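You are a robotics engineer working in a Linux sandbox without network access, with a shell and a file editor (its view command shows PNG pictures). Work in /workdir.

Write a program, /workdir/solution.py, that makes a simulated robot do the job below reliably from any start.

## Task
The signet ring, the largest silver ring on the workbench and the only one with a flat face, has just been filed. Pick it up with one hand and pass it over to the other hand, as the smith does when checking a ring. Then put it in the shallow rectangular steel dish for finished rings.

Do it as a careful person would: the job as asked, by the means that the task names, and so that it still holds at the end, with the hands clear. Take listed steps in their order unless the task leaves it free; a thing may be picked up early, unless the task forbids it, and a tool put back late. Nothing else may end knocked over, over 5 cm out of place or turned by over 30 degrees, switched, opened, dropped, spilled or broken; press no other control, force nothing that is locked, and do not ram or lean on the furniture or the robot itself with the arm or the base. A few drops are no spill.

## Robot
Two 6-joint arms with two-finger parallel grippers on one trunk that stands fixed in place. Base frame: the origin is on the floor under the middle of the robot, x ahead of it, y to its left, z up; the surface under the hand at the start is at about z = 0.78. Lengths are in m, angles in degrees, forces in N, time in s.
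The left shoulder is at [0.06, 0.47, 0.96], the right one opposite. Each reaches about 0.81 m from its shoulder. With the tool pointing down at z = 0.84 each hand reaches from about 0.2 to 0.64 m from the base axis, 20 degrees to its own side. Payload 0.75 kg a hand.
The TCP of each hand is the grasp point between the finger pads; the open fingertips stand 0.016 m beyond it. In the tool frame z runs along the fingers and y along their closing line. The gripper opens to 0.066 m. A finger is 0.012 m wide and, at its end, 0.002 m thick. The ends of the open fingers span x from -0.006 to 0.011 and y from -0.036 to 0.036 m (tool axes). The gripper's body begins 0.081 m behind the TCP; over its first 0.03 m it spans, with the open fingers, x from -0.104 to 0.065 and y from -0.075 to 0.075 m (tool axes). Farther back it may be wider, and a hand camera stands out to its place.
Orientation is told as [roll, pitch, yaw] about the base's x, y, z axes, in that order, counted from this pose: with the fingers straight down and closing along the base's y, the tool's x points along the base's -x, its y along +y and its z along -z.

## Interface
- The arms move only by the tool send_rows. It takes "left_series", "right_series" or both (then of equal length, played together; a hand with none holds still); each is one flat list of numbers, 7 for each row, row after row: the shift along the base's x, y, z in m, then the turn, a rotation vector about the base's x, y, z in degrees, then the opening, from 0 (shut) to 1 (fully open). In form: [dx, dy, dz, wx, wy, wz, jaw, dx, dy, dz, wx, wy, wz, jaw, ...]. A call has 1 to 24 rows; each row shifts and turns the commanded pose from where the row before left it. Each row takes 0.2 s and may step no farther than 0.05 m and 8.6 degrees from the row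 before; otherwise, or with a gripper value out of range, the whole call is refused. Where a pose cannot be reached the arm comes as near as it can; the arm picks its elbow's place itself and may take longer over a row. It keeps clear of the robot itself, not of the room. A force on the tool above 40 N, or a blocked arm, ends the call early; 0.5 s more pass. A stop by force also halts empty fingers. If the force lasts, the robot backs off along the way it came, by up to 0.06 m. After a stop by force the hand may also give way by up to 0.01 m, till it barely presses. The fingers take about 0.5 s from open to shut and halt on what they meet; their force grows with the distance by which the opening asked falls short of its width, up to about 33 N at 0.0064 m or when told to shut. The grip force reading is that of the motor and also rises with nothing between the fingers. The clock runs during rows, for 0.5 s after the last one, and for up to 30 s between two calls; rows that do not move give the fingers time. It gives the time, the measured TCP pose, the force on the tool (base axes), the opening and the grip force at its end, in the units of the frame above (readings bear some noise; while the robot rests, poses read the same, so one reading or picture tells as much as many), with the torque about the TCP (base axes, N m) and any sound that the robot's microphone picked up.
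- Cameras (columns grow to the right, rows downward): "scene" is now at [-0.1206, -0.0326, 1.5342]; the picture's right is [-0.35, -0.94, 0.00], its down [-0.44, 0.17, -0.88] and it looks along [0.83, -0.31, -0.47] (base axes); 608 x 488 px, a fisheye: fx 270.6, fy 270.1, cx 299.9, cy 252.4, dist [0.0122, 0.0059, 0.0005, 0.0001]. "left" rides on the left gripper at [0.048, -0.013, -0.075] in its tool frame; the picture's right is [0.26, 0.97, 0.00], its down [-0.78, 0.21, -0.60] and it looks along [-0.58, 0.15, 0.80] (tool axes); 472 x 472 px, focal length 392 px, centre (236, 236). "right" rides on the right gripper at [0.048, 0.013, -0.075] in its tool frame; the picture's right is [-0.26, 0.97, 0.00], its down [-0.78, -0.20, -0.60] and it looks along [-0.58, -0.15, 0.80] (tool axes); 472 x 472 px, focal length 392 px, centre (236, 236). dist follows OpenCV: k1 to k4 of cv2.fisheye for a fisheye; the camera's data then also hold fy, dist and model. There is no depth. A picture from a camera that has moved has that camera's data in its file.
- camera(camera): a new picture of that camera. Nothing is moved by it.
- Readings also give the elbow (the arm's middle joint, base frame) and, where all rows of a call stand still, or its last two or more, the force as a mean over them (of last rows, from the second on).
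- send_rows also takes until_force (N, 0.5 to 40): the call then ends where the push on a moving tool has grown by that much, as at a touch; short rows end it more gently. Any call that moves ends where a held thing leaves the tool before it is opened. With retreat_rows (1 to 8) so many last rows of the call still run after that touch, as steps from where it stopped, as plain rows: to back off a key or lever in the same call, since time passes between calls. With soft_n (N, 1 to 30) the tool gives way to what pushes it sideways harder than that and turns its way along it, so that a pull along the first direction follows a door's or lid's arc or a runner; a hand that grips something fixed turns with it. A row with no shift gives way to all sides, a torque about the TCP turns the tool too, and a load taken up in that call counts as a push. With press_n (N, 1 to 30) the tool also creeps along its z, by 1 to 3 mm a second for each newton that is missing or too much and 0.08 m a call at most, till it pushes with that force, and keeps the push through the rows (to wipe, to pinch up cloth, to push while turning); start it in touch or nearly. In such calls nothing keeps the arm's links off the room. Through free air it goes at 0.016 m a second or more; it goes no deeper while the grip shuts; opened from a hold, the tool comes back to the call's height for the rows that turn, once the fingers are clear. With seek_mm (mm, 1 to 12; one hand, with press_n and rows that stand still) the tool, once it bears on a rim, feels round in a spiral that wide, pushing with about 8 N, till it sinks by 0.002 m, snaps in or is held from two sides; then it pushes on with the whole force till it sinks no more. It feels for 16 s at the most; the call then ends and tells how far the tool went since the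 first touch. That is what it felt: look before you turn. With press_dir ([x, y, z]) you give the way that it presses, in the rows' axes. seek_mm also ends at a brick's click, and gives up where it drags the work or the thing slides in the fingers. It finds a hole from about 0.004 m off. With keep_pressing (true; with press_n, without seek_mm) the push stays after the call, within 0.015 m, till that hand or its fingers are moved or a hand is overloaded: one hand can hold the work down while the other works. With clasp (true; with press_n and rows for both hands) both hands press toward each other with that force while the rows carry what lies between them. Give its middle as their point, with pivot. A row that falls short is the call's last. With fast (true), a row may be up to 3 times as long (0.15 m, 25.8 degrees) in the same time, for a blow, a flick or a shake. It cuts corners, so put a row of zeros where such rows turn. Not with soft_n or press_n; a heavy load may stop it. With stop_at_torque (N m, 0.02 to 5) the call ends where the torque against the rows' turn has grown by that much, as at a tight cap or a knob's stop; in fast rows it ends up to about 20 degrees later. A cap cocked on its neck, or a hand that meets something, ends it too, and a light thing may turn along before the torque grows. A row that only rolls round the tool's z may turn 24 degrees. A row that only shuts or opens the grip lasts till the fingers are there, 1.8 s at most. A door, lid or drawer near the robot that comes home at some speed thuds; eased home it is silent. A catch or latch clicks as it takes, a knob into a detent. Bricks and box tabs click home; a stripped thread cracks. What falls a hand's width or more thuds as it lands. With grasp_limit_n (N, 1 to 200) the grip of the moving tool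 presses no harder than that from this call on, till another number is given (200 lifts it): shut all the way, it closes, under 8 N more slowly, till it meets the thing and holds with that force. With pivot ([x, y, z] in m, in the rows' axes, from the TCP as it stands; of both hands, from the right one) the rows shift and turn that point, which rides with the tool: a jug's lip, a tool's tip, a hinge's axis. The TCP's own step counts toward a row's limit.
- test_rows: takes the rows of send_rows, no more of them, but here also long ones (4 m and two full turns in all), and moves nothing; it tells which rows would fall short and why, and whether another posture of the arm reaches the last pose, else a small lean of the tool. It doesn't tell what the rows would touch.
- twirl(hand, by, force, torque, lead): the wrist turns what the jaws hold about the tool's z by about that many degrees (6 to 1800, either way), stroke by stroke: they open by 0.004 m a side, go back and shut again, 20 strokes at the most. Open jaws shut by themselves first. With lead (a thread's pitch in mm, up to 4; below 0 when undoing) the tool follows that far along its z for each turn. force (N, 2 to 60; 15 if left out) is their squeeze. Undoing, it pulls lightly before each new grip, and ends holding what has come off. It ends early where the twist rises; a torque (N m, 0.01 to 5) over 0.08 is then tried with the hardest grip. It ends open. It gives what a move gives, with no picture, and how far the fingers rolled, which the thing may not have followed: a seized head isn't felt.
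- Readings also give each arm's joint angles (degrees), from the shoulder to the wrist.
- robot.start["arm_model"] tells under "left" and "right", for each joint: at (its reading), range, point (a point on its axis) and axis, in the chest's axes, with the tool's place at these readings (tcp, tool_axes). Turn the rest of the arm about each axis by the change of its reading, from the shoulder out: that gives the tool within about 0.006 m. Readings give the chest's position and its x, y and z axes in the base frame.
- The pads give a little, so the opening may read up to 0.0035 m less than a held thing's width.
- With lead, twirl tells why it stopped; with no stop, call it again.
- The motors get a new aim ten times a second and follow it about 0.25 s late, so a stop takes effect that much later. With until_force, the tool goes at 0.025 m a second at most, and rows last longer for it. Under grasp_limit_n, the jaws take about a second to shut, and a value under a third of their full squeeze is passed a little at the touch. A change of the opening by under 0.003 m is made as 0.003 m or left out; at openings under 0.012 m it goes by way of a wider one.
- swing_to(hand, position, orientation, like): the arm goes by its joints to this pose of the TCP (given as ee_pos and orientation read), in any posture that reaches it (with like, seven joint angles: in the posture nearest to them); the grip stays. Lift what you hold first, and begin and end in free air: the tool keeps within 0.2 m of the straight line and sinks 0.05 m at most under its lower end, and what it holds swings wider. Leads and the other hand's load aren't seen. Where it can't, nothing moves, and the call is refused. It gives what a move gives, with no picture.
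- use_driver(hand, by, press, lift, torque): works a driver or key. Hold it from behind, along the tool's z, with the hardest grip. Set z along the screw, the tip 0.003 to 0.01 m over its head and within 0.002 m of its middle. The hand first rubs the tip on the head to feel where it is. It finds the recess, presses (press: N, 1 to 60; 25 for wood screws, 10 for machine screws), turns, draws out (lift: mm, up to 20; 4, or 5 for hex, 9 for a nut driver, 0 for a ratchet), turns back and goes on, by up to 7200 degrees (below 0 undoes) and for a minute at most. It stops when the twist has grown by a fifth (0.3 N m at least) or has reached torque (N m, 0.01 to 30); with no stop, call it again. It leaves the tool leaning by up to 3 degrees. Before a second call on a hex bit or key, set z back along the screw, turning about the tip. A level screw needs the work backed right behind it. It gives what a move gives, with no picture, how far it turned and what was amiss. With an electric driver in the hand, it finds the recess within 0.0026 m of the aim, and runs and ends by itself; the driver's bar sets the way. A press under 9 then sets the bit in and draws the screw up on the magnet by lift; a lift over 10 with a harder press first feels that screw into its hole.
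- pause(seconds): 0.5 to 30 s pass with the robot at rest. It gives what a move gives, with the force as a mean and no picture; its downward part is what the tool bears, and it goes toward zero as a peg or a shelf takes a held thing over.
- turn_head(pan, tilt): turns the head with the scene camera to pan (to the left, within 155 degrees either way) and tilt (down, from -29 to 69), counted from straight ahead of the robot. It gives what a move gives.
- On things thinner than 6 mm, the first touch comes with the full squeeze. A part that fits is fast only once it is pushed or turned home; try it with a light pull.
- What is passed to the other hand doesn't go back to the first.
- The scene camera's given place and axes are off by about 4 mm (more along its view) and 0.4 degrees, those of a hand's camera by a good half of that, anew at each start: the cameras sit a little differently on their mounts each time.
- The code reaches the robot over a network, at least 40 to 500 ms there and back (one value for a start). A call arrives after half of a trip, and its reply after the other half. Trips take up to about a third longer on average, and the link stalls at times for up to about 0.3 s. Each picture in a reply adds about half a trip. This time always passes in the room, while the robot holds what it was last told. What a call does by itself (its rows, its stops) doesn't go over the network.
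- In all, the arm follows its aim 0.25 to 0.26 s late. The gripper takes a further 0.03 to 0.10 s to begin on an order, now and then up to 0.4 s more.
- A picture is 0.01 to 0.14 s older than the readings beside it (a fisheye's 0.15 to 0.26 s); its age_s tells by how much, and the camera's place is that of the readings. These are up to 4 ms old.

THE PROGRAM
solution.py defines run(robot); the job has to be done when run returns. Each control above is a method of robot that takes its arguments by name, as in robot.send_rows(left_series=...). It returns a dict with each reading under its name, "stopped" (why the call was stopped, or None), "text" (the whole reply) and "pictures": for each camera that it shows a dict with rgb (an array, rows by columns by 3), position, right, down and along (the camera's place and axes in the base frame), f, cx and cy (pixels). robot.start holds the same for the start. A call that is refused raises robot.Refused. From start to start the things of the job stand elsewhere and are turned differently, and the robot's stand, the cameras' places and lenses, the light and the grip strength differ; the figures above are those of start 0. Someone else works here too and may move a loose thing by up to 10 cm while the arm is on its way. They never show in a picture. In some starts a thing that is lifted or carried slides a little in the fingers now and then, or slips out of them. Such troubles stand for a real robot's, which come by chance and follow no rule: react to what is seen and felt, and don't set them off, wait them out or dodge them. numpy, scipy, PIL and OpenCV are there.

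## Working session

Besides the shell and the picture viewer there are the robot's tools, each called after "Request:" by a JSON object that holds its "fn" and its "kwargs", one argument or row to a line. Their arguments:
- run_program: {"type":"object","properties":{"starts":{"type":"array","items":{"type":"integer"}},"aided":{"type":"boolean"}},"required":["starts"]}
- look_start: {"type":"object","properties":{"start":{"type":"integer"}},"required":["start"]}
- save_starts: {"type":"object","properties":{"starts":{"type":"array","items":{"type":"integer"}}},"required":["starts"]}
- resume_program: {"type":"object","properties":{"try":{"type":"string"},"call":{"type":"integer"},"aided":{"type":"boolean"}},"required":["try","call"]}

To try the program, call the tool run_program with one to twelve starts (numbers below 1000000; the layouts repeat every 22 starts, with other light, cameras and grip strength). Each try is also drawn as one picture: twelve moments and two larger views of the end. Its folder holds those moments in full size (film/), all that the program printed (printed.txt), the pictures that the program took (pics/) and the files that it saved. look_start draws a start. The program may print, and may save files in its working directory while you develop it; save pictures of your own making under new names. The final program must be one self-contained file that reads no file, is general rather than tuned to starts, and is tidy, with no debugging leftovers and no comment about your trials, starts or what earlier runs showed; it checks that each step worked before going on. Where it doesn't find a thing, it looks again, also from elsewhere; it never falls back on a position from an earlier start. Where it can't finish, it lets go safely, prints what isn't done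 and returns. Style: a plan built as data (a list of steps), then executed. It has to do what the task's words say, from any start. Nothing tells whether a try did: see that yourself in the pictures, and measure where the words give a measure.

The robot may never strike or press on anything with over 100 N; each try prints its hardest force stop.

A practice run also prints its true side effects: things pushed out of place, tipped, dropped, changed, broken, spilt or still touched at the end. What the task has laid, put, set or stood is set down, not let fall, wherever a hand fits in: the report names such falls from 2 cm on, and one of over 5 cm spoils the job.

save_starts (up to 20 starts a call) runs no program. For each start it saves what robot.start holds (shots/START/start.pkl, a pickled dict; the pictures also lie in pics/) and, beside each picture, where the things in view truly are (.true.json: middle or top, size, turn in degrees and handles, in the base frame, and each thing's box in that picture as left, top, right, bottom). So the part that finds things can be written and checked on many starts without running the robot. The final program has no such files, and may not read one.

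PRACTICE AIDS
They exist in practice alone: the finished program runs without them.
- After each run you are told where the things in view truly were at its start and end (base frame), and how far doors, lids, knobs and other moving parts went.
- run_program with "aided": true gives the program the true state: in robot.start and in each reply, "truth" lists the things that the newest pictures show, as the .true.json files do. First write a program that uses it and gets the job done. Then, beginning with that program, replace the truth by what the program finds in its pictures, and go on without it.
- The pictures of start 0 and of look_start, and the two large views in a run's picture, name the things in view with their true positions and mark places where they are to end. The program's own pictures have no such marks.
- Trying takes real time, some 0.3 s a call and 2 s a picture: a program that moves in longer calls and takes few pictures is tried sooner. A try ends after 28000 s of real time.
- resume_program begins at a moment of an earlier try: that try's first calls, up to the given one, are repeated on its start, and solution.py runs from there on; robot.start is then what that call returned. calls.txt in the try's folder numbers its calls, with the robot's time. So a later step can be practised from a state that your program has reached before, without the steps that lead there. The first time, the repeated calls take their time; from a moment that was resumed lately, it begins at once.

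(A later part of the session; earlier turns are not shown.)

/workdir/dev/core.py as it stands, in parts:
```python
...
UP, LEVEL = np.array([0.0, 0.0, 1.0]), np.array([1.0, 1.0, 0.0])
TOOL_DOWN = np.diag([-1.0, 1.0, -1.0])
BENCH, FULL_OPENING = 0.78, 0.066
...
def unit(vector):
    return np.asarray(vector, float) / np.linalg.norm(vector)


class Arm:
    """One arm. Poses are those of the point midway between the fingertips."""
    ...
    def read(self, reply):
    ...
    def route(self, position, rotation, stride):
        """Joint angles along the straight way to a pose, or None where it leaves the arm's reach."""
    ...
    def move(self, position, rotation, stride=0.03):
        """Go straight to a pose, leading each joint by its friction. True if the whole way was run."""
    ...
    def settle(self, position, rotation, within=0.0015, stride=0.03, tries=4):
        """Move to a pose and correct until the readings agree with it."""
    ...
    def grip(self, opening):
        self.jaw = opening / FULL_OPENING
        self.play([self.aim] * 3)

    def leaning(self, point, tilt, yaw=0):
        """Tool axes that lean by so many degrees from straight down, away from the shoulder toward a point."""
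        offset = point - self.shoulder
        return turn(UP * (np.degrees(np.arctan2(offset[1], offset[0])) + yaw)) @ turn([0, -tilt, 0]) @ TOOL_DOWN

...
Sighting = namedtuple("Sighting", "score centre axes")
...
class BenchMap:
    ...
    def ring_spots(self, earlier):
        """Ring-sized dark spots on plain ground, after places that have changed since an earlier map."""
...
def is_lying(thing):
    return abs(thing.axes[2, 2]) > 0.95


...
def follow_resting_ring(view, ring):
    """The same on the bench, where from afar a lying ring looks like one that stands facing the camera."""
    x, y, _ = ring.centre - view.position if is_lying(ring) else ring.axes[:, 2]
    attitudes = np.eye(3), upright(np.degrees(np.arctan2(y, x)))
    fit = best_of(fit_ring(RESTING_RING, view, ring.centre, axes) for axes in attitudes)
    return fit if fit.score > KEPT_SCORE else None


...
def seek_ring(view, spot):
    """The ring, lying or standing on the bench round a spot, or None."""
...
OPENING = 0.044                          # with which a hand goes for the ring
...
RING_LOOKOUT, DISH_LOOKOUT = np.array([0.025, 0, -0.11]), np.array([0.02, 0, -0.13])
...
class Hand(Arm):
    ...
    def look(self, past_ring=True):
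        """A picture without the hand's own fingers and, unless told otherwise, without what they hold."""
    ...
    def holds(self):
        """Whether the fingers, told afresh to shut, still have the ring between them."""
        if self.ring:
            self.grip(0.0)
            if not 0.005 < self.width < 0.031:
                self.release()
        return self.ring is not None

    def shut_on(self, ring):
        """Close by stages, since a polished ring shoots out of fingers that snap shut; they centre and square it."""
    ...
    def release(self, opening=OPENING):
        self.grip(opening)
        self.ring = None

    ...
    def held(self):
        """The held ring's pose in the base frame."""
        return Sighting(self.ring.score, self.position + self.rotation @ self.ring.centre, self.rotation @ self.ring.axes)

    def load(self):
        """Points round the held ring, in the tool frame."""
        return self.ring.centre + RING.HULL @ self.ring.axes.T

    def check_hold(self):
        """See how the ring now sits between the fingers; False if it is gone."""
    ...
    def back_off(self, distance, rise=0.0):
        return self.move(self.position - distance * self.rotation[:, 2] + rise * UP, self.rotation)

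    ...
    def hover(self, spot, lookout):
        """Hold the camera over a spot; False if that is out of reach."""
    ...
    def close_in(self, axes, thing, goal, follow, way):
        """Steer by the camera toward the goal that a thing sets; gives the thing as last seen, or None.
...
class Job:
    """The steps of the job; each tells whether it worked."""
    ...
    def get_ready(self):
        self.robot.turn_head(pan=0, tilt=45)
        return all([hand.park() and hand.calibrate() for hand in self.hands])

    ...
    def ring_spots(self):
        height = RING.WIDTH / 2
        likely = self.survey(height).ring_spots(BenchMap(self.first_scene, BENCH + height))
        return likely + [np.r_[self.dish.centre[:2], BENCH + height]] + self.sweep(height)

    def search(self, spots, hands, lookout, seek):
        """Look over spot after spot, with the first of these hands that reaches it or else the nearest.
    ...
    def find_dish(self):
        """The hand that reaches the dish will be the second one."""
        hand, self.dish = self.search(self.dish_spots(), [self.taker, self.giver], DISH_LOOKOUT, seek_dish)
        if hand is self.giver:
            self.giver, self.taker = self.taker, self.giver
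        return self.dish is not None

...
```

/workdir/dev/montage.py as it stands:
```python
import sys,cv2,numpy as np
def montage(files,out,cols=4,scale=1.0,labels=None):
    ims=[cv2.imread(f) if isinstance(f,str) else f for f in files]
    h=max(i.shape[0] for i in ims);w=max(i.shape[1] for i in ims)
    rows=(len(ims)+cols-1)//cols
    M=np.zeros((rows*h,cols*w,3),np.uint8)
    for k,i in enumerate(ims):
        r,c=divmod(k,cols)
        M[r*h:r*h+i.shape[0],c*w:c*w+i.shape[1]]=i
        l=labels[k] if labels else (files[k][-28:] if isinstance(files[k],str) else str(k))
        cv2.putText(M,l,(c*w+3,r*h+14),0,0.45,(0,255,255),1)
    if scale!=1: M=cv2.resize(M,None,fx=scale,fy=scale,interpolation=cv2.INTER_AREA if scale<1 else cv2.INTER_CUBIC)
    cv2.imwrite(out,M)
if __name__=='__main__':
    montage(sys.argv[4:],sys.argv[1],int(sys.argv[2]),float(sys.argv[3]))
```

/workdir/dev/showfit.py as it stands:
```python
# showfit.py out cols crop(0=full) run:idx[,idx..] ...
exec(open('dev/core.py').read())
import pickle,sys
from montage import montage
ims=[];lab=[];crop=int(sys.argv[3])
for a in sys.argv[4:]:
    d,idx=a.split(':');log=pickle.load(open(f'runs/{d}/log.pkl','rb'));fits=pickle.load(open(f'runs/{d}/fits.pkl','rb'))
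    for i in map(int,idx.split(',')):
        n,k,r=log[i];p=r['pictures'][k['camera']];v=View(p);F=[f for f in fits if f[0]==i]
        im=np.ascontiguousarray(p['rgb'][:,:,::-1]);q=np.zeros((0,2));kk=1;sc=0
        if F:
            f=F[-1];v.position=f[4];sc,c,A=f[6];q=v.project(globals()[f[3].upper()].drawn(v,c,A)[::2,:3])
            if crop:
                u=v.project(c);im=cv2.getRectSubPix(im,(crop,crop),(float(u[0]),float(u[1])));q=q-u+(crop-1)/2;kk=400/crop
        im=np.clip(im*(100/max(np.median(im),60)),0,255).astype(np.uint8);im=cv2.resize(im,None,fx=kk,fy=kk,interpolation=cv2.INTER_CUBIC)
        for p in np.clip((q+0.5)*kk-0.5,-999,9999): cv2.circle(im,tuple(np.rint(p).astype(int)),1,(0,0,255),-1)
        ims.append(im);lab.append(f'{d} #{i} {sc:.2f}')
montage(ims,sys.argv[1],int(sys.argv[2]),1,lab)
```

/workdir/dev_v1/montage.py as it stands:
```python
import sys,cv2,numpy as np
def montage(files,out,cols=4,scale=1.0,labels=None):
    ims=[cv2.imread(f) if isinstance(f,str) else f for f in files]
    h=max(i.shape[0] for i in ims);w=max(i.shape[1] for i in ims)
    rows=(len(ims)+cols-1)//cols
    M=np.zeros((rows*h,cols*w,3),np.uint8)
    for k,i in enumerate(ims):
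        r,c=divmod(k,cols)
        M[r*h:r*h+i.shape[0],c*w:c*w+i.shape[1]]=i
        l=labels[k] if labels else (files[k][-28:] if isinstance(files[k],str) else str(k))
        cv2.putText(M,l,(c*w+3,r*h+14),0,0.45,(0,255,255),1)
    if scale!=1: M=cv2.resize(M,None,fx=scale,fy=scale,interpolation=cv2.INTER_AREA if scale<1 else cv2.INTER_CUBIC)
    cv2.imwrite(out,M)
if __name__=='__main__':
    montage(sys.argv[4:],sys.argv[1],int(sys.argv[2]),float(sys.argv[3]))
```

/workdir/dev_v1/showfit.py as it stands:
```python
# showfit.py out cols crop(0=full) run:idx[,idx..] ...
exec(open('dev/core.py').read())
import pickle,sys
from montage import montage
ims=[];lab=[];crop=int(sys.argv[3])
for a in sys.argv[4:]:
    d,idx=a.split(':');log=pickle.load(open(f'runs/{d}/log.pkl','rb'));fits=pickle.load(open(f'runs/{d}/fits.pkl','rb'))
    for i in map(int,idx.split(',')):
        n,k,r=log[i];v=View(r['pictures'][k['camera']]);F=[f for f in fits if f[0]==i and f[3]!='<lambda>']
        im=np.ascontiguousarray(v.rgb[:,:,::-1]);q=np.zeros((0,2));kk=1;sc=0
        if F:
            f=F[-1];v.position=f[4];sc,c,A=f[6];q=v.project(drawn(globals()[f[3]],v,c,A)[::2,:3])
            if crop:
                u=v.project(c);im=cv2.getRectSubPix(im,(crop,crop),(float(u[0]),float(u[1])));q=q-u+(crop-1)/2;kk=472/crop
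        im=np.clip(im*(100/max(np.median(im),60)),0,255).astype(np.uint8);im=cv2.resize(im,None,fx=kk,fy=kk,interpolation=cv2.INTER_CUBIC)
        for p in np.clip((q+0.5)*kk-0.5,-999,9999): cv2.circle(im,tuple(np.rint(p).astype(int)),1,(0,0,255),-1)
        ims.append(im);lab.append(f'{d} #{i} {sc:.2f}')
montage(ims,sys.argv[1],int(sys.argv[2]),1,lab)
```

View /workdir/runs/026_start29/film.png

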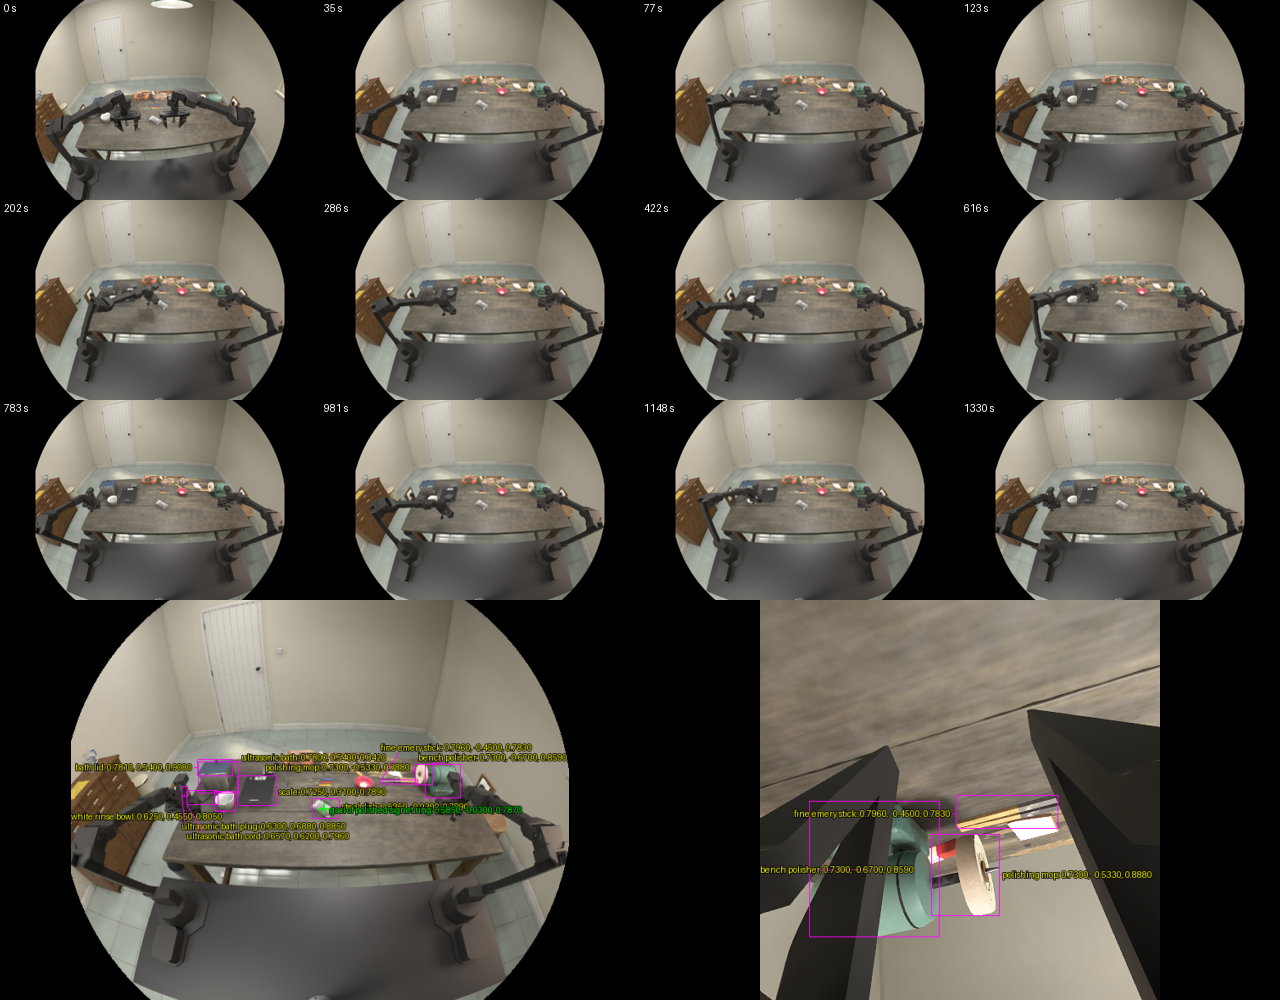

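```bash
cd /workdir && grep -E "follow_own|in . hand" runs/026_start28/o.txt | head -4 | cut -c1-120; python dev/showfit.py viz/a.png 4 200 026_start29:36,42 026_start25:33,35 2>&1 | tail -3;  grep -E "follow_own|follow_rest" runs/026_start25/o.txt | head -6 | cut -c1-60; python dev/showfit.py viz/a.png 2 240 026_start29:36,42
```

```text
 29    in l hand [ 5.9 -0.4 -3.6] axis [-24.9   1.7 -51.6]
 33    follow_own_ring 0.44 at [510.  184.5 834.3] moved [ 1.5 -1.   0.5] axis [ 1.3  0.2 57.3] true [0.509, 0.174, 0.83
 33    in l hand [ 4.1 -0.  -3.2] axis [-25.    1.  -51.5]
 38    follow_own_ring 0.53 at [465.9   0.8 921.7] moved [ 0.4 -0.8  0.2] axis [12.7 55.9 -0.6] true [0.445, -0.012, 0.9
    n,k,r=log[i];p=r['pictures'][k['camera']];v=View(p);F=[f for f in fits if f[0]==i]
                                 ~^^^^^^^^^^
KeyError: 'camera'
 17    follow_resting_ring 0.65 at [445.2 -67.2 790.9] moved
 19    follow_resting_ring 0.64 at [444.8 -66.6 790.6] moved
 21    follow_resting_ring 0.64 at [446.7 -68.4 788.5] moved
 23    follow_resting_ring 0.70 at [446.  -67.7 789. ] moved
 29    follow_own_ring 0.55 at [447.1 -67.3 833.4] moved [1.
 34    follow_own_ring 0.64 at [459.    3.  918.5] moved [-0
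```

View /workdir/viz/a.png

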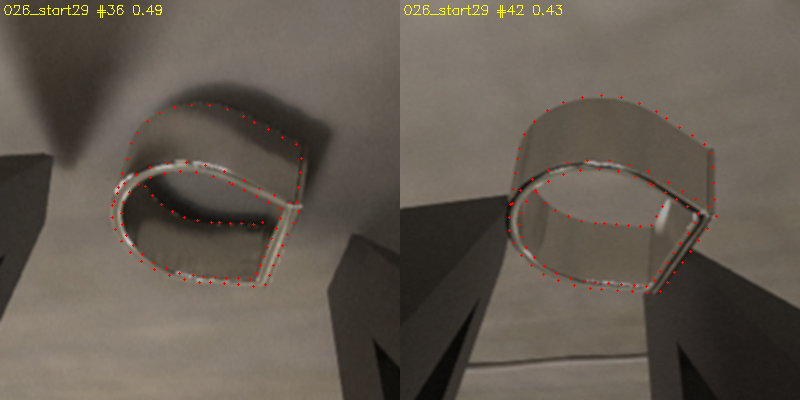

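```bash
cd /workdir && cat > dev/g1.py <<'E'
import glob,re,numpy as np,sys
rows=[]
for d in sorted(glob.glob(sys.argv[1])):
    try: L=open(d+'/o.txt').read().split('\n')
    except: continue
    st='';seq=[];grab=None
    for n,l in enumerate(L):
        if '== ' in l: st=l.split('== ')[1]
        if re.search(r' in . hand',l) and (st.startswith('pick') or st.startswith('have')):
            x=[float(t) for t in re.findall(r'-?\d+\.\d*',l.split('hand')[1])]
            own='own' in L[n-1]
            c=np.array(x[:3]);a=np.array(x[3:])/57.3;a=a*-np.sign(a[2]) # up in tool frame
            if abs(a[1])>.5 or a[0]>0: continue
            v=c@a;h=c[0]*-a[2]+c[2]*a[0]; t=np.degrees(np.arctan2(-a[0],-a[2]))
            if not own: grab=(t,h,v)
            elif grab:
                lost=any('held thing left' in m for m in L[n:n+8])
                print(d[5:],f'tilt {grab[0]:.0f} h {grab[1]:.1f} v {grab[2]:.1f} | own h {h:.1f} v {v:.1f} nominal {13.5*np.sin(np.radians(grab[0])):.1f}','LOST' if lost else '');rows.append(grab+(h,v));grab=None
R=np.array(rows);nom=13.5*np.sin(np.radians(R[:,0]))
print(len(R),'h-nom',(R[:,1]-nom).mean().round(1),(R[:,1]-nom).std().round(1),'own',(R[:,3]-nom).mean().round(1),(R[:,3]-nom).std().round(1),'v',R[:,2].mean().round(1),R[:,2].std().round(1),'own',R[:,4].mean().round(1),R[:,4].std().round(1))
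E
python dev/g1.py 'runs/02*'
```

```text
020_start11 tilt 24 h 6.2 v 0.2 | own h 6.6 v 0.1 nominal 5.4 
020_start15 tilt 30 h 7.0 v 1.6 | own h 5.8 v 1.2 nominal 6.7 
020_start16 tilt 39 h 11.3 v -5.3 | own h 9.3 v -5.1 nominal 8.5 LOST
020_start16 tilt 44 h 8.5 v 0.1 | own h 10.3 v -0.1 nominal 9.3 
020_start21 tilt 42 h 8.7 v 1.7 | own h 0.9 v -0.7 nominal 9.0 
020_start8 tilt 24 h 6.2 v 0.2 | own h 8.2 v 1.3 nominal 5.5 
023_start11 tilt 24 h 8.7 v 1.5 | own h 7.4 v 1.4 nominal 5.6 
023_start11 tilt 25 h 4.7 v 1.2 | own h 5.2 v 1.2 nominal 5.7 
024_start18 tilt 50 h 9.0 v 0.2 | own h 7.5 v -0.2 nominal 10.4 
025_start22 tilt 24 h 6.0 v 2.2 | own h 6.9 v 2.7 nominal 5.5 
025_start22 tilt 25 h 8.4 v 0.1 | own h 8.1 v 1.7 nominal 5.6 
025_start22 tilt 24 h 3.1 v 2.9 | own h 3.1 v 3.2 nominal 5.6 
025_start23 tilt 36 h 7.9 v 0.9 | own h 7.8 v 1.2 nominal 7.9 
025_start23 tilt 24 h 3.6 v -0.9 | own h 3.2 v -1.4 nominal 5.5 
025_start23 tilt 26 h 8.0 v 1.0 | own h 6.0 v 0.9 nominal 6.0 
025_start24 tilt 33 h 8.1 v 1.5 | own h 5.8 v 1.1 nominal 7.3 
025_start24 tilt 25 h 6.8 v 1.1 | own h 5.8 v 1.1 nominal 5.7 
025_start24 tilt 24 h 7.7 v -0.4 | own h 5.7 v -0.2 nominal 5.6 
025_start25 tilt 49 h 10.8 v -0.4 | own h 7.0 v -0.5 nominal 10.2 
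025_start26 tilt 45 h 9.6 v 1.7 | own h 8.6 v 0.6 nominal 9.5 
025_start26 tilt 29 h 8.3 v 2.0 | own h 8.9 v 2.9 nominal 6.6 
026_start25 tilt 33 h 10.1 v 0.5 | own h 10.4 v 0.9 nominal 7.4 
026_start25 tilt 48 h 10.3 v 1.3 | own h 9.8 v 0.4 nominal 10.0 
026_start25 tilt 23 h 4.6 v 2.2 | own h 3.7 v 1.3 nominal 5.3 
026_start25 tilt 21 h 8.8 v -0.7 | own h 7.7 v -1.6 nominal 4.8 
026_start25 tilt 25 h 7.9 v 0.0 | own h 7.6 v 0.6 nominal 5.7 
026_start27 tilt 29 h 8.3 v 3.2 | own h 8.3 v 2.8 nominal 6.6 
026_start27 tilt 26 h 6.2 v -1.1 | own h 6.1 v -0.4 nominal 6.0 
026_start27 tilt 25 h 6.5 v -0.7 | own h 6.7 v -0.5 nominal 5.7 
026_start28 tilt 26 h 6.9 v 0.7 | own h 5.1 v 1.1 nominal 5.9 
026_start28 tilt 27 h 7.8 v 1.2 | own h 5.4 v 2.6 nominal 6.2 
026_start28 tilt 25 h 5.2 v 1.1 | own h 4.3 v 1.9 nominal 5.8 
026_start28 tilt 25 h 8.7 v 1.7 | own h 8.4 v 2.4 nominal 5.8 
026_start29 tilt 24 h 6.9 v -0.3 | own h 11.7 v 2.0 nominal 5.4 LOST
34 h-nom 0.9 1.5 own 0.2 2.4 v 0.6 1.5 own 0.8 1.6
```

```bash
cd /workdir && cat > dev/g2.py <<'E'
exec(open('dev/core.py').read())
import glob,pickle,sys
rows=[]
for d in sorted(glob.glob(sys.argv[1])):
    try: F=pickle.load(open(d+'/fits.pkl','rb')); log=pickle.load(open(d+'/log.pkl','rb'))
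    except: continue
    for f in F:
        if f[2]=='follow_own_ring' and f[8] and f[1][:4] in('pick','have'):
            k=log[f[0]][1]; side=k['camera']; rep=log[f[0]-1][2]
            R=Rotation.from_euler('xyz',rep[side+'_orientation'],degrees=True).as_matrix()@TOOL_DOWN
            s,c,A=f[6]; s0,c0,A0=f[7]
            if abs(A0[2,2])<.9: continue
            fw=unit(np.cross(R[:,1],UP))
            ang=lambda A:np.degrees(np.arctan2(A[:,0]@fw*np.sign(A[:,0]@R[:,1]),abs(A[:,0]@R[:,1])))
            sg=np.sign(A0[:,0]@fw)
            rows.append((abs(ang(A0)),abs(ang(A)),sg,(c-c0)@fw*1e3,rep[side+'_width']*1e3,np.degrees(np.arccos(-R[2,2])),d[5:]))
for r in sorted(rows): print('face %3.0f -> %3.0f  toward %2d  shift fwd %5.1f  w %.1f tilt %.0f %s'%r)
E
python dev/g2.py 'runs/02*'; grep -B14 "held thing left" runs/025_start26/o.txt | cut -c1-150
```

```text
face   2 ->   2  toward -1  shift fwd   0.4  w 22.4 tilt 25 025_start23
face   4 ->   6  toward -1  shift fwd  -4.8  w 22.0 tilt 25 026_start29
face   5 ->  72  toward  1  shift fwd   1.5  w 22.3 tilt 50 024_start18
face   6 ->   9  toward  1  shift fwd   0.9  w 22.8 tilt 25 025_start24
face   6 ->   8  toward  1  shift fwd  -0.8  w 22.7 tilt 25 025_start22
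face   7 ->   5  toward  1  shift fwd  -0.3  w 22.6 tilt 24 020_start11
face   9 ->   1  toward -1  shift fwd   0.3  w 22.4 tilt 24 025_start22
face  13 ->  11  toward -1  shift fwd  -2.1  w 22.7 tilt 25 020_start8
face  20 ->  75  toward  1  shift fwd   0.5  w 22.3 tilt 50 026_start25
face  22 ->  22  toward  1  shift fwd   0.8  w 24.9 tilt 25 026_start28
face  23 ->  22  toward -1  shift fwd  -0.3  w 24.6 tilt 34 026_start25
face  28 ->  27  toward -1  shift fwd   1.2  w 24.8 tilt 25 026_start25
face  34 ->  36  toward  1  shift fwd   0.3  w 25.3 tilt 25 026_start28
face  35 ->  32  toward -1  shift fwd   2.0  w 24.1 tilt 39 020_start16
face  36 ->  32  toward -1  shift fwd   3.9  w 25.0 tilt 50 025_start25
face  36 ->  35  toward -1  shift fwd  -0.1  w 25.0 tilt 29 026_start27
face  37 ->  35  toward  1  shift fwd   1.3  w 25.1 tilt 25 023_start11
face  40 ->  42  toward  1  shift fwd   0.0  w 25.4 tilt 35 025_start23
face  42 ->  37  toward  1  shift fwd   7.8  w 25.4 tilt 40 020_start21
face  47 ->  48  toward -1  shift fwd   0.2  w 24.5 tilt 25 026_start27
face  49 ->  51  toward  1  shift fwd  -0.6  w 24.8 tilt 25 023_start11
face  60 ->  69  toward -1  shift fwd  -1.8  w 21.8 tilt 44 020_start16
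face  64 ->  70  toward -1  shift fwd   0.2  w 21.8 tilt 25 026_start25
face  67 ->  76  toward  1  shift fwd   0.0  w 21.8 tilt 25 025_start22
face  68 ->  77  toward  1  shift fwd   1.8  w 22.0 tilt 25 026_start28
face  71 ->  76  toward  1  shift fwd   1.2  w 21.9 tilt 30 020_start15
face  72 ->  73  toward -1  shift fwd  -0.6  w 21.8 tilt 30 025_start26
face  72 ->  71  toward -1  shift fwd   2.2  w 22.0 tilt 30 025_start24
face  76 ->  78  toward  1  shift fwd  -0.2  w 22.0 tilt 25 026_start27
face  76 ->  75  toward -1  shift fwd   1.0  w 21.8 tilt 44 025_start26
face  84 ->  85  toward -1  shift fwd   2.3  w 22.0 tilt 25 026_start28
face  86 ->  87  toward  1  shift fwd   1.0  w 21.7 tilt 25 026_start25
face  88 ->  88  toward  1  shift fwd   2.0  w 21.9 tilt 25 025_start24
face  88 ->  85  toward  1  shift fwd   1.9  w 21.8 tilt 25 025_start23
 17    move l to [645.5 146.9 828.6] err [3.  2.3 4.5] tilt 45  w 44.1
 18    move l to [645.5 146.9 828.6] err [-0.1 -0.  -0.5] tilt 45  w 44.1
 19    follow_resting_ring 0.70 at [678.2 139.2 790.6] moved [ 3.9  8.1 -3.6] axis [ 1.7  3.3 57.2] true [0.679, 0.128, 0.786] tilt 1
 20    move l to [649.5 155.1 825. ] err [-0.1 -1.4  0.2] tilt 45  w 44.1
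 21    follow_resting_ring 0.71 at [679.5 139.3 791.2] moved [1.2 0.1 0.6] axis [ 2.   2.6 57.2] true [0.679, 0.128, 0.786] tilt 1
 22    move l to [671.7 143.1 807.6] err [-2.1  1.3 -1. ] tilt 45  w 44.1
 23    move l to [671.7 143.1 807.6] err [-1.2 -0.4 -1.3] tilt 45  w 44.1
 24    follow_resting_ring 0.65 at [677.9 139.1 791.2] moved [-1.  -0.1  0.3] axis [ 1.7  1.9 57.2] true [0.679, 0.128, 0.786] tilt 1
 25    move l to [686.3 134.5 790.2] err [0.5 0.3 0.4] tilt 45  w 44.1
 26    follow_resting_ring 0.71 at [679.1 138.9 790.3] moved [ 1.2 -0.2 -0.9] axis [ 2.1  3.1 57.2] true [0.679, 0.128, 0.786] tilt 1
 27    grip l 0.029 -> 28.9
 28    grip l 0.019 -> 22.2
 28    in l hand [ 7.7 -0.1 -6.2] axis [-40.8   3.9 -40. ]
 29    grip l 0.000 -> 21.8
 30    !! stopped in row 8 (left hand): the held thing left the tool; the commanded pose is now the measured one | t: 70.9 left_ee_pos: [0.6801, 0.134
```

```bash
cd /workdir && cp -r dev dev_v3 && cat > dev/g3.py <<'E'

def run(robot):
    job=Job(robot); job.get_ready(); hand=job.giver
    tr=lambda rep:next((np.array(t['centre']) for t in rep.get('truth',[]) if t['name']=='polished signet ring'),None)
    spot=tr(robot.camera(camera='scene'))
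    for tilt,h,v in TRIALS:
        now=tr(robot.camera(camera='scene')); spot=spot if now is None else now
        ring=None
        for _ in range(3):
            hand.hover(spot,RING_LOOKOUT); now=tr(robot.camera(camera='left')); spot=spot if now is None else now
            ring=follow_resting_ring(hand.look(),Sighting(1,spot,np.eye(3))) or seek_ring(hand.look(),spot)
            if not ring: continue
            axes=hand.leaning(ring.centre,tilt); fw=unit(axes[:,2]*LEVEL)
            ring=hand.close_in(axes,ring,lambda s:s.centre+fw*h/1e3-UP*v/1e3,follow_resting_ring,[([0,0,-0.025],0.004),([0,0,0],0.0015)])
            if ring: break
        if not ring or not is_lying(ring): print(tilt,h,v,'no ring'); continue
        hv=lambda c:f'h {(hand.position-c)@fw*1e3:.1f} v {(c-hand.position)[2]*1e3:.1f}'
        face=np.degrees(np.arccos(abs(ring.axes[:,0]@axes[:,1])))
        txt=f'tilt {tilt} face {face:.0f} want {h} {v} got '+hv(ring.centre); z=hand.position.copy()
        ok=hand.shut_on(ring); txt+=f' shut {ok} {hand.width*1e3:.1f}'
        if ok:
            ok=hand.settle(hand.position+0.015*UP,axes,0.02,0.012,tries=1) and hand.check_hold()
            txt+=f' lifted {ok}'
            if ok:
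                txt+=' own '+hv(hand.held().centre)+f' slope {np.degrees(np.arccos(abs(hand.held().axes[2,2]))):.0f}'
                robot.pause(seconds=4); txt+=f' later {hand.holds()} {hand.width*1e3:.1f}'
                hand.settle(z+0.001*UP,axes,0.002,0.006,tries=2)
        print(txt); hand.release(0.034); hand.grip(OPENING); hand.back_off(0,0.04)
TRIALS=[(25,h,1) for h in (3,0,-2,-4,8,10,12,-6,14)]+[(45,h,1) for h in (8,3,0,14,17,-3,20)]+[(25,3,-2),(25,3,-4),(45,8,-3),(45,8,-5),(25,3,3),(45,8,3)]
E
cat dev/core.py dev/g3.py > solution.py
```

```text
(no output)
```

Request:
{"fn": "run_program", "kwargs": {
  "starts": [28,25],
  "aided": true
}}

```text
start 28: the program crashed; ended at 8 s after 7 calls; force stops 0; side effects: none; picture: runs/027_start28/film.png
truly, at the start (base frame, m): steel dish middle [0.598, -0.243, 0.789], turned 157.0 degrees; ultrasonic bath plug middle [0.63, 0.738, 0.885], turned 0.0 degrees; ultrasonic bath cord middle [0.657, 0.67, 0.796]; white rinse bowl middle [0.625, 0.505, 0.805], turned 90.0 degrees; pink plastic bowl middle [0.745, -0.185, 0.8], turned 90.0 degrees; borax cake middle [0.745, -0.185, 0.794], turned 90.0 degrees
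truly, at the end (base frame, m): steel dish middle [0.598, -0.243, 0.789], turned 157.0 degrees; white rinse bowl middle [0.625, 0.505, 0.805], turned 90.0 degrees; polishing mop middle [0.73, -0.483, 0.888], turned to -0.0 degrees (shut 0.0, open 360.0); ultrasonic bath plug middle [0.63, 0.738, 0.885], turned 0.0 degrees; ultrasonic bath cord middle [0.657, 0.67, 0.796]; scale middle [0.725, 0.36, 0.789], turned 90.0 degrees; bench polisher middle [0.73, -0.62, 0.859], turned 90.0 degrees; bath lid middle [0.781, 0.59, 0.908], turned to -0.0 degrees (shut 0.0, open 105.0); ultrasonic bath middle [0.78, 0.59, 0.842], turned 90.0 degrees; bench polisher plug middle [0.63, -0.838, 0.885], turned -180.0 degrees; scale tare button middle [0.811, 0.415, 0.799], slid to -0.0 (shut 0.0, open 0.002); fine emery stick middle [0.796, -0.4, 0.783], turned 91.0 degrees
truly, parts that move: bath lid turns from 0 (shut) to 105 (open) degrees: -0 at the start, -0 to -0 on the way, -0 at the end; scale tare button slides from 0 (shut) to 2 (open) mm: -0 at the start, -0 to -0 on the way, -0 at the end; polishing mop turns from 0 (shut) to 360 (open) degrees: -0 at the start, -0 to -0 on the way, -0 at the end
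Traceback (most recent call last):
  File "solution.py", line 1079, in run
    hand.hover(spot,RING_LOOKOUT); now=tr(robot.camera(camera='left')); spot=spot if now is None else now
    ~~~~~~~~~~^^^^^^^^^^^^^^^^^^^
  File "solution.py", line 780, in hover
    axes = self.lean_for(spot, lookout)
  File "solution.py", line 176, in lean_for
    axes = self.leaning(point, tilt, yaw)
  File "solution.py", line 161, in leaning
    offset = point - self.shoulder
             ~~~~~~^~~~~~~~~~~~~~~
TypeError: unsupported operand type(s) for -: 'NoneType' and 'float'

start 25: the program crashed; ended at 11 s after 7 calls; force stops 0; side effects: none; picture: runs/027_start25/film.png
truly, at the start (base frame, m): polished signet ring middle [0.448, -0.066, 0.786], turned -167.0 degrees; steel dish middle [0.594, -0.172, 0.789], turned 30.0 degrees
truly, at the end (base frame, m): steel dish middle [0.594, -0.172, 0.789], turned 30.0 degrees; white rinse bowl middle [0.625, 0.455, 0.805], turned 90.0 degrees; ultrasonic bath plug middle [0.63, 0.688, 0.885], turned 0.0 degrees; ultrasonic bath cord middle [0.657, 0.62, 0.796]; polishing mop middle [0.73, -0.533, 0.888], turned to -0.0 degrees (shut 0.0, open 360.0); bath lid middle [0.781, 0.54, 0.908], turned to -0.0 degrees (shut 0.0, open 105.0); scale middle [0.725, 0.31, 0.789], turned 90.0 degrees; bench polisher middle [0.73, -0.67, 0.859], turned 90.0 degrees; ultrasonic bath middle [0.78, 0.54, 0.842], turned 90.0 degrees; fine emery stick middle [0.796, -0.45, 0.783], turned 91.0 degrees; pink plastic bowl middle [0.745, -0.235, 0.8], turned 90.0 degrees; borax cake middle [0.745, -0.235, 0.794], turned 90.0 degrees
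truly, parts that move: bath lid turns from 0 (shut) to 105 (open) degrees: -0 at the start, -0 to -0 on the way, -0 at the end; polishing mop turns from 0 (shut) to 360 (open) degrees: -0 at the start, -0 to -0 on the way, -0 at the end
Traceback (most recent call last):
  File "solution.py", line 1079, in run
    hand.hover(spot,RING_LOOKOUT); now=tr(robot.camera(camera='left')); spot=spot if now is None else now
    ~~~~~~~~~~^^^^^^^^^^^^^^^^^^^
  File "solution.py", line 780, in hover
    axes = self.lean_for(spot, lookout)
  File "solution.py", line 176, in lean_for
    axes = self.leaning(point, tilt, yaw)
  File "solution.py", line 161, in leaning
    offset = point - self.shoulder
             ~~~~~~^~~~~~~~~~~~~~~
TypeError: unsupported operand type(s) for -: 'NoneType' and 'float'
```

```bash
cd /workdir && python - <<'E'
p='dev/g3.py'; s=open(p).read()
s=s.replace("""    spot=tr(robot.camera(camera='scene'))
""","""    job.find_dish(); spot=None
""").replace("""        now=tr(robot.camera(camera='scene')); spot=spot if now is None else now
""","").replace("""            hand.hover(spot,RING_LOOKOUT); now=tr(robot.camera(camera='left')); spot=spot if now is None else now
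            ring=follow_resting_ring(hand.look(),Sighting(1,spot,np.eye(3))) or seek_ring(hand.look(),spot)
            if not ring: continue
""","""            if spot is not None:
                hand.hover(spot,RING_LOOKOUT); view=hand.look()
                ring=follow_resting_ring(view,Sighting(1,spot,np.eye(3))) or seek_ring(view,spot)
            if not ring: _,ring=job.search(job.ring_spots(),[hand],RING_LOOKOUT,seek_ring)
            if not ring: return print('lost')
            spot=ring.centre
""")
open(p,'w').write(s)
E
cat dev/core.py dev/g3.py > solution.py
```

```text
(no output)
```

Request:
{"fn": "run_program", "kwargs": {
  "starts": [28,25],
  "aided": true
}}

```text
start 28: the program ran to its end; ended at 719 s after 381 calls; force stops 0; side effects: none; picture: runs/028_start28/film.png
truly, at the start (base frame, m): steel dish middle [0.598, -0.243, 0.789], turned 157.0 degrees; ultrasonic bath plug middle [0.63, 0.738, 0.885], turned 0.0 degrees; ultrasonic bath cord middle [0.657, 0.67, 0.796]; white rinse bowl middle [0.625, 0.505, 0.805], turned 90.0 degrees; pink plastic bowl middle [0.745, -0.185, 0.8], turned 90.0 degrees; borax cake middle [0.745, -0.185, 0.794], turned 90.0 degrees
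truly, at the end (base frame, m): steel dish middle [0.598, -0.243, 0.789], turned 157.0 degrees; polishing mop middle [0.73, -0.483, 0.888], turned to -0.0 degrees (shut 0.0, open 360.0); white rinse bowl middle [0.625, 0.505, 0.805], turned 90.0 degrees; bench polisher middle [0.73, -0.62, 0.859], turned 90.0 degrees; bath lid middle [0.781, 0.59, 0.908], turned to -0.0 degrees (shut 0.0, open 105.0); scale middle [0.725, 0.36, 0.789], turned 90.0 degrees; bench polisher cord middle [0.657, -0.774, 0.796]; bench polisher plug middle [0.63, -0.838, 0.885], turned -180.0 degrees; ultrasonic bath cord middle [0.657, 0.67, 0.796]; ultrasonic bath middle [0.78, 0.59, 0.842], turned 90.0 degrees; fine emery stick middle [0.796, -0.4, 0.783], turned 91.0 degrees
truly, parts that move: bath lid turns from 0 (shut) to 105 (open) degrees: -0 at the start, -0 to -0 on the way, -0 at the end; scale tare button slides from 0 (shut) to 2 (open) mm: -0 at the start, -0 to -0 on the way, -0 at the end; polishing mop turns from 0 (shut) to 360 (open) degrees: -0 at the start, -0 to -0 on the way, -0 at the end; flat-nose pliers handle turns from 0 (shut) to 28 (open) degrees: 0 at the start, 0 to 0 on the way, 0 at the end; round-nose pliers handle turns from 0 (shut) to 28 (open) degrees: 0 at the start, 0 to 0 on the way, 0 at the end; tweezers arm turns from 0 (shut) to 4 (open) degrees: 0 at the start, 0 to 0 on the way, 0 at the end
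tilt 25 face 68 want 3 1 got h 2.2 v 1.0 shut True 22.2 lifted False
tilt 25 face 78 want 0 1 got h -0.5 v 1.6 shut True 21.9 lifted True own h -3.7 v -1.4 slope 1 later True 21.9
tilt 25 face 77 want -2 1 got h -1.6 v 1.2 shut False 43.9
tilt 25 face 51 want -4 1 got h -4.1 v 0.5 shut False 44.3
tilt 25 face 56 want 8 1 got h 7.6 v 1.7 shut True 24.5 lifted True own h 5.7 v 2.7 slope 2 later True 24.5
tilt 25 face 56 want 10 1 got h 9.6 v 1.7 shut True 16.5 lifted True own h 10.8 v 1.0 slope 90 later True 16.5
tilt 25 face 89 want 12 1 got h 12.5 v 2.0 shut True 20.7 lifted True own h 13.3 v 2.8 slope 2 later True 20.7
tilt 25 face 88 want -6 1 got h -6.4 v 0.6 shut False 43.9
tilt 25 face 88 want 14 1 got h 14.1 v 1.1 shut True 16.0 lifted True own h 16.1 v 0.7 slope 90 later True 16.0
tilt 45 face 85 want 8 1 got h 6.8 v 1.2 shut True 21.9 lifted True own h 6.1 v 1.7 slope 3 later True 21.9
tilt 45 face 81 want 3 1 got h 1.7 v 0.5 shut True 21.9 lifted True own h 1.7 v -0.5 slope 3 later True 21.9
tilt 45 face 84 want 0 1 got h 0.1 v 0.4 shut True 21.9 lifted True own h 2.5 v 1.6 slope 3 later True 21.9
lost

start 25: the program ran to its end; ended at 734 s after 341 calls; force stops 4, the hardest at 40 N; side effects: none; picture: runs/028_start25/film.png
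truly, at the start (base frame, m): polished signet ring middle [0.448, -0.066, 0.786], turned -167.0 degrees; steel dish middle [0.594, -0.172, 0.789], turned 30.0 degrees
truly, at the end (base frame, m): steel dish middle [0.594, -0.172, 0.789], turned 30.0 degrees; polishing mop middle [0.73, -0.533, 0.888], turned to -0.0 degrees (shut 0.0, open 360.0); square needle file middle [0.761, 0.004, 0.783], turned 88.0 degrees; bench polisher middle [0.73, -0.67, 0.859], turned 90.0 degrees; round needle file middle [0.783, -0.004, 0.783], turned 91.0 degrees; flat needle file middle [0.805, -0.012, 0.783], turned 94.0 degrees; fine emery stick middle [0.796, -0.45, 0.783], turned 91.0 degrees; pink plastic bowl middle [0.745, -0.235, 0.8], turned 90.0 degrees; borax cake middle [0.745, -0.235, 0.794], turned 90.0 degrees
truly, parts that move: bath lid turns from 0 (shut) to 105 (open) degrees: -0 at the start, -0 to -0 on the way, -0 at the end; polishing mop turns from 0 (shut) to 360 (open) degrees: -0 at the start, -0 to -0 on the way, -0 at the end; flat-nose pliers handle turns from 0 (shut) to 28 (open) degrees: 0 at the start, 0 to 0 on the way, 0 at the end
tilt 25 face 24 want 3 1 got h 2.8 v 0.3 shut True 24.6 lifted True own h 4.6 v 1.1 slope 3 later True 24.6
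tilt 25 face 22 want 0 1 got h -2.1 v 2.6 shut True 22.4 lifted True own h -4.3 v 2.8 slope 3 later True 22.4
tilt 25 face 1 want -2 1 got h -2.3 v 2.3 shut True 22.4 lifted True own h -2.4 v 1.7 slope 2 later True 22.4
tilt 25 face 2 want -4 1 got h -4.6 v 1.3 shut True 22.4 lifted True own h -2.3 v -0.6 slope 2 later True 22.4
tilt 25 face 2 want 8 1 got h 7.1 v 1.2 shut True 22.4 lifted True own h 8.6 v -2.3 slope 3 later True 22.4
tilt 25 face 1 want 10 1 got h 10.0 v 0.5 shut True 22.2 lifted True own h 11.0 v 0.5 slope 2 later True 22.2
tilt 25 face 3 want 12 1 got h 12.7 v -0.1 shut False 43.9
tilt 25 face 63 want -6 1 got h -6.2 v 1.8 shut True 20.7 lifted True own h -6.8 v 0.5 slope 2 later True 20.6
tilt 25 face 61 want 14 1 got h 13.9 v 1.4 shut False 44.0
tilt 45 face 31 want 8 1 got h 8.3 v 1.3 shut True 25.0 lifted True own h 8.9 v 1.4 slope 1 later True 25.0
lost
```

```bash
cd /workdir && tail -45 runs/028_start25/calls.txt | cut -c1-170 | grep -n -iE "stop|force" | head; grep -iE "stop" runs/028_start25/calls.txt | cut -c1-200; grep -iE "stop" runs/028_start28/calls.txt | cut -c1-200; ls runs/028_start25/pics | tail -30 | grep png | tr '\n' ' '; sed -n 1,3p runs/028_start25/calls.txt | cut -c1-200
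```

```text
315_left.png 324_left.png 327_left.png 331_left.png 335_left.png 339_left.png 343_left.png 354_left.png 360_left.png 364_left.png 368_left.png 371_left.png 378_left.png 385_left.png 387_scene.png 1 1.6 s turn_head
2 5.2 s send_rows
3 5.5 s camera
```

View /workdir/runs/028_start25/film.png

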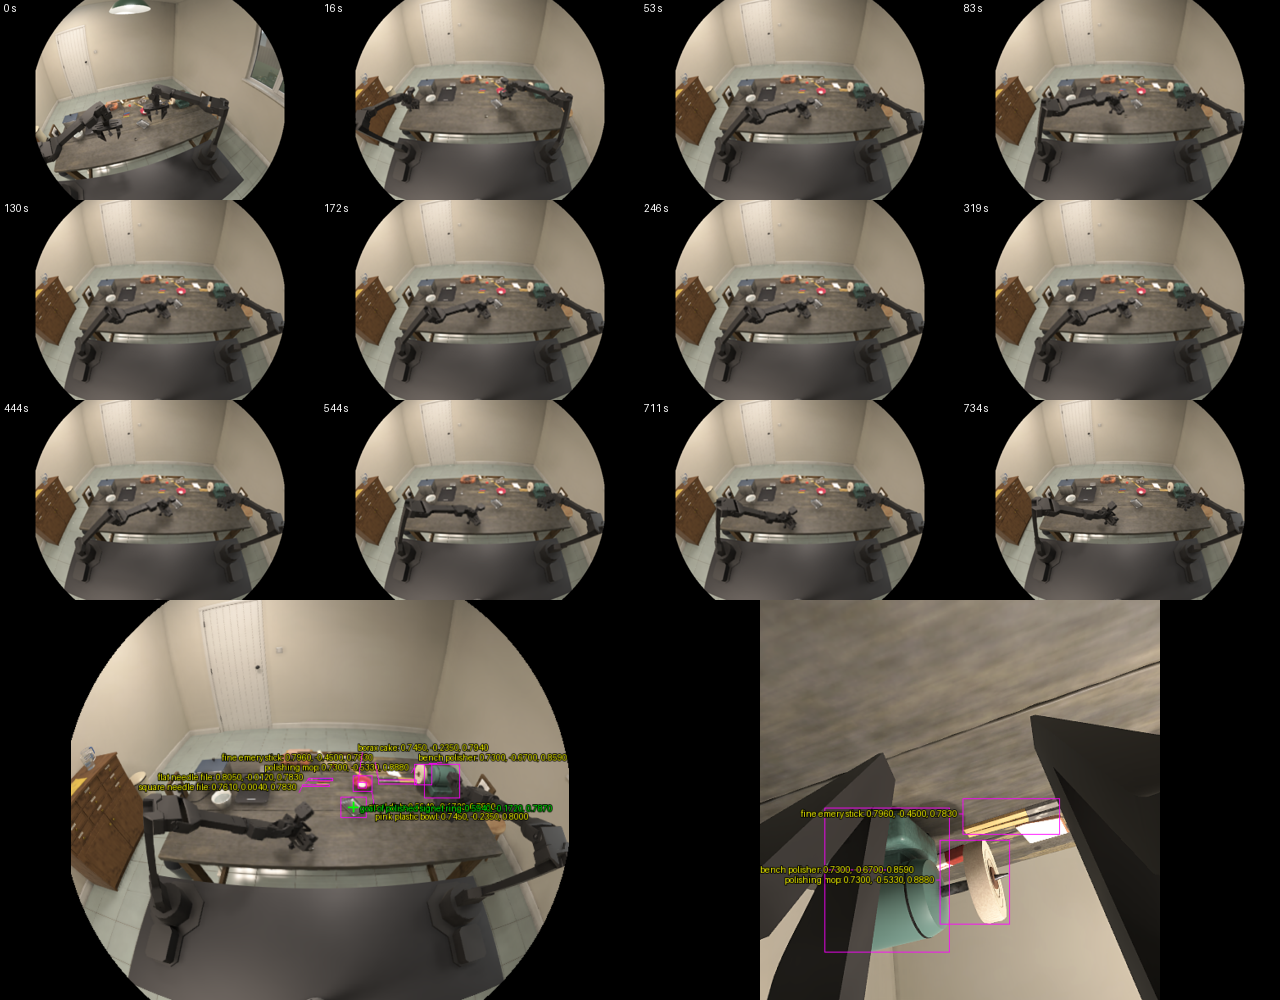

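```bash
cd /workdir && tail -32 runs/028_start25/calls.txt | tr '\n' ';'; cat > dev/g4.py <<'E'

def run(robot):
    np.set_printoptions(precision=3,suppress=True)
    print(robot.start['text'][:900])
    a=Arm(robot,'left'); print(a.position,a.joints,a.limits.T)
    for tgt in (a.position+0.04*UP,a.position-0.06*a.rotation[:,2]+0.03*UP):
        print(a.route(tgt,a.rotation,0.03))
    place = np.array([0.40, a.shoulder[1], BENCH + 0.15]); print(a.route(place,a.leaning(place,25),0.04) is None)
    print(a.move(a.position+0.04*UP,a.rotation),a.position)
    print(robot.pause(seconds=1)['text'][:900])
E
cat dev/core.py dev/g4.py > solution.py
```

```text
310 658.7 s camera;311 671.8 s send_rows;312 673.7 s send_rows;313 675.3 s send_rows;314 676.7 s send_rows;315 677.0 s camera;316 683.5 s send_rows;317 685.1 s send_rows;318 686.4 s send_rows;319 686.7 s camera;320 692.0 s send_rows;321 693.4 s send_rows;322 694.9 s send_rows;323 695.2 s camera;324 699.8 s send_rows;325 701.2 s send_rows;326 701.6 s camera;327 706.4 s send_rows;328 708.0 s send_rows;329 709.4 s send_rows;330 711.0 s send_rows;331 712.5 s send_rows;332 712.8 s camera;333 720.2 s pause;334 721.6 s send_rows;335 723.7 s send_rows;336 725.3 s send_rows;337 727.0 s send_rows;338 728.8 s send_rows;339 729.1 s camera;340 733.0 s pause;341 733.3 s camera;
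```

Request:
{"fn": "resume_program", "kwargs": {
  "try": "028_start25",
  "call": 341,
  "aided": true
}}

```text
start 25: the program ran to its end; ended at 737 s after 2 calls; force stops 4, the hardest at 40 N; side effects: none; picture: runs/029_start25/film.png
truly, at the start (base frame, m): polished signet ring middle [0.448, -0.066, 0.786], turned -167.0 degrees; steel dish middle [0.594, -0.172, 0.789], turned 30.0 degrees
truly, at the end (base frame, m): steel dish middle [0.594, -0.172, 0.789], turned 30.0 degrees; polishing mop middle [0.73, -0.533, 0.888], turned to -0.0 degrees (shut 0.0, open 360.0); square needle file middle [0.761, 0.004, 0.783], turned 88.0 degrees; bench polisher middle [0.73, -0.67, 0.859], turned 90.0 degrees; round needle file middle [0.783, -0.004, 0.783], turned 91.0 degrees; fine emery stick middle [0.796, -0.45, 0.783], turned 91.0 degrees; flat needle file middle [0.805, -0.012, 0.783], turned 94.0 degrees
truly, parts that move: bath lid turns from 0 (shut) to 105 (open) degrees: -0 at the start, -0 to -0 on the way, -0 at the end; polishing mop turns from 0 (shut) to 360 (open) degrees: -0 at the start, -0 to -0 on the way, -0 at the end; round-nose pliers handle turns from 0 (shut) to 28 (open) degrees: 0 at the start, 0 to 0 on the way, 0 at the end; flat-nose pliers handle turns from 0 (shut) to 28 (open) degrees: 0 at the start, 0 to 0 on the way, 0 at the end; scale tare button slides from 0 (shut) to 2 (open) mm: -0 at the start, -0 to -0 on the way, -0 at the end
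taken
[0.391 0.006 0.851] [ 55.387  27.195 107.535  19.499  -6.725 -19.9  ] [[-175. -104.    2. -175. -105. -175.]
 [ 175.   70.  178.  175.  126.  175.]]
[array([ 55.387,  27.195, 107.535,  19.499,  -6.725, -19.9  ]), array([ 55.39 ,  24.615, 107.041,  34.786,  -3.956, -35.258]), array([ 55.392,  22.192, 106.308,  88.065,  -2.269, -88.612])]
[array([ 55.387,  27.195, 107.535,  19.499,  -6.725, -19.9  ]), array([ 55.507,  22.12 , 110.873,  27.078,  -5.152, -27.443]), array([ 55.635,  17.037, 113.767,  45.806,  -3.42 , -46.143]), array([ 55.774,  11.956, 116.221,  95.705,  -2.579, -96.021])]
True
True [0.39  0.005 0.898]
t: 737.0
left_ee_pos: [0.3843, 0.0123, 0.9122]
left_orientation: [3.1, -52.8, -56.6]
left_contact_force: [-0.6, -1.5, -4.0]
left_mean force: [-1.74, -2.15, -3.22]
left_torque: [0.06, -0.31, 0.23]
left_width: 0.0439
left_grasp_force: 0.0
left_joint angles: [55.5, 21.5, 0.0, 106.5, 71.6, -2.3, -72.3]
left_elbow: [0.1541, 0.3339, 1.2171]
right_ee_pos: [0.396, -0.4705, 0.9578]
right_orientation: [0.1, -26.6, 0.0]
right_contact_force: [0.7, 0.2, 0.5]
right_mean force: [0.19, -0.05, 0.11]
right_torque: [0.04, -0.01, 0.02]
right_width: 0.044
right_grasp_force: 0.1
right_joint angles: [-0.2, -15.8, 0.0, 131.2, 0.3, 38.1, -0.5]
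right_elbow: [0.036, -0.4699, 1.2649]
chest position: [0.0001, -0.0, 0.9598]
chest axes: [[1.0, 0.0, 0.0], [0.0, 1.0, 0.0], [0.0, 0.0, 1.0]]
head pan, tilt: [0.0, 45.0]
stops so far: 4, the hardest at 40 N
```

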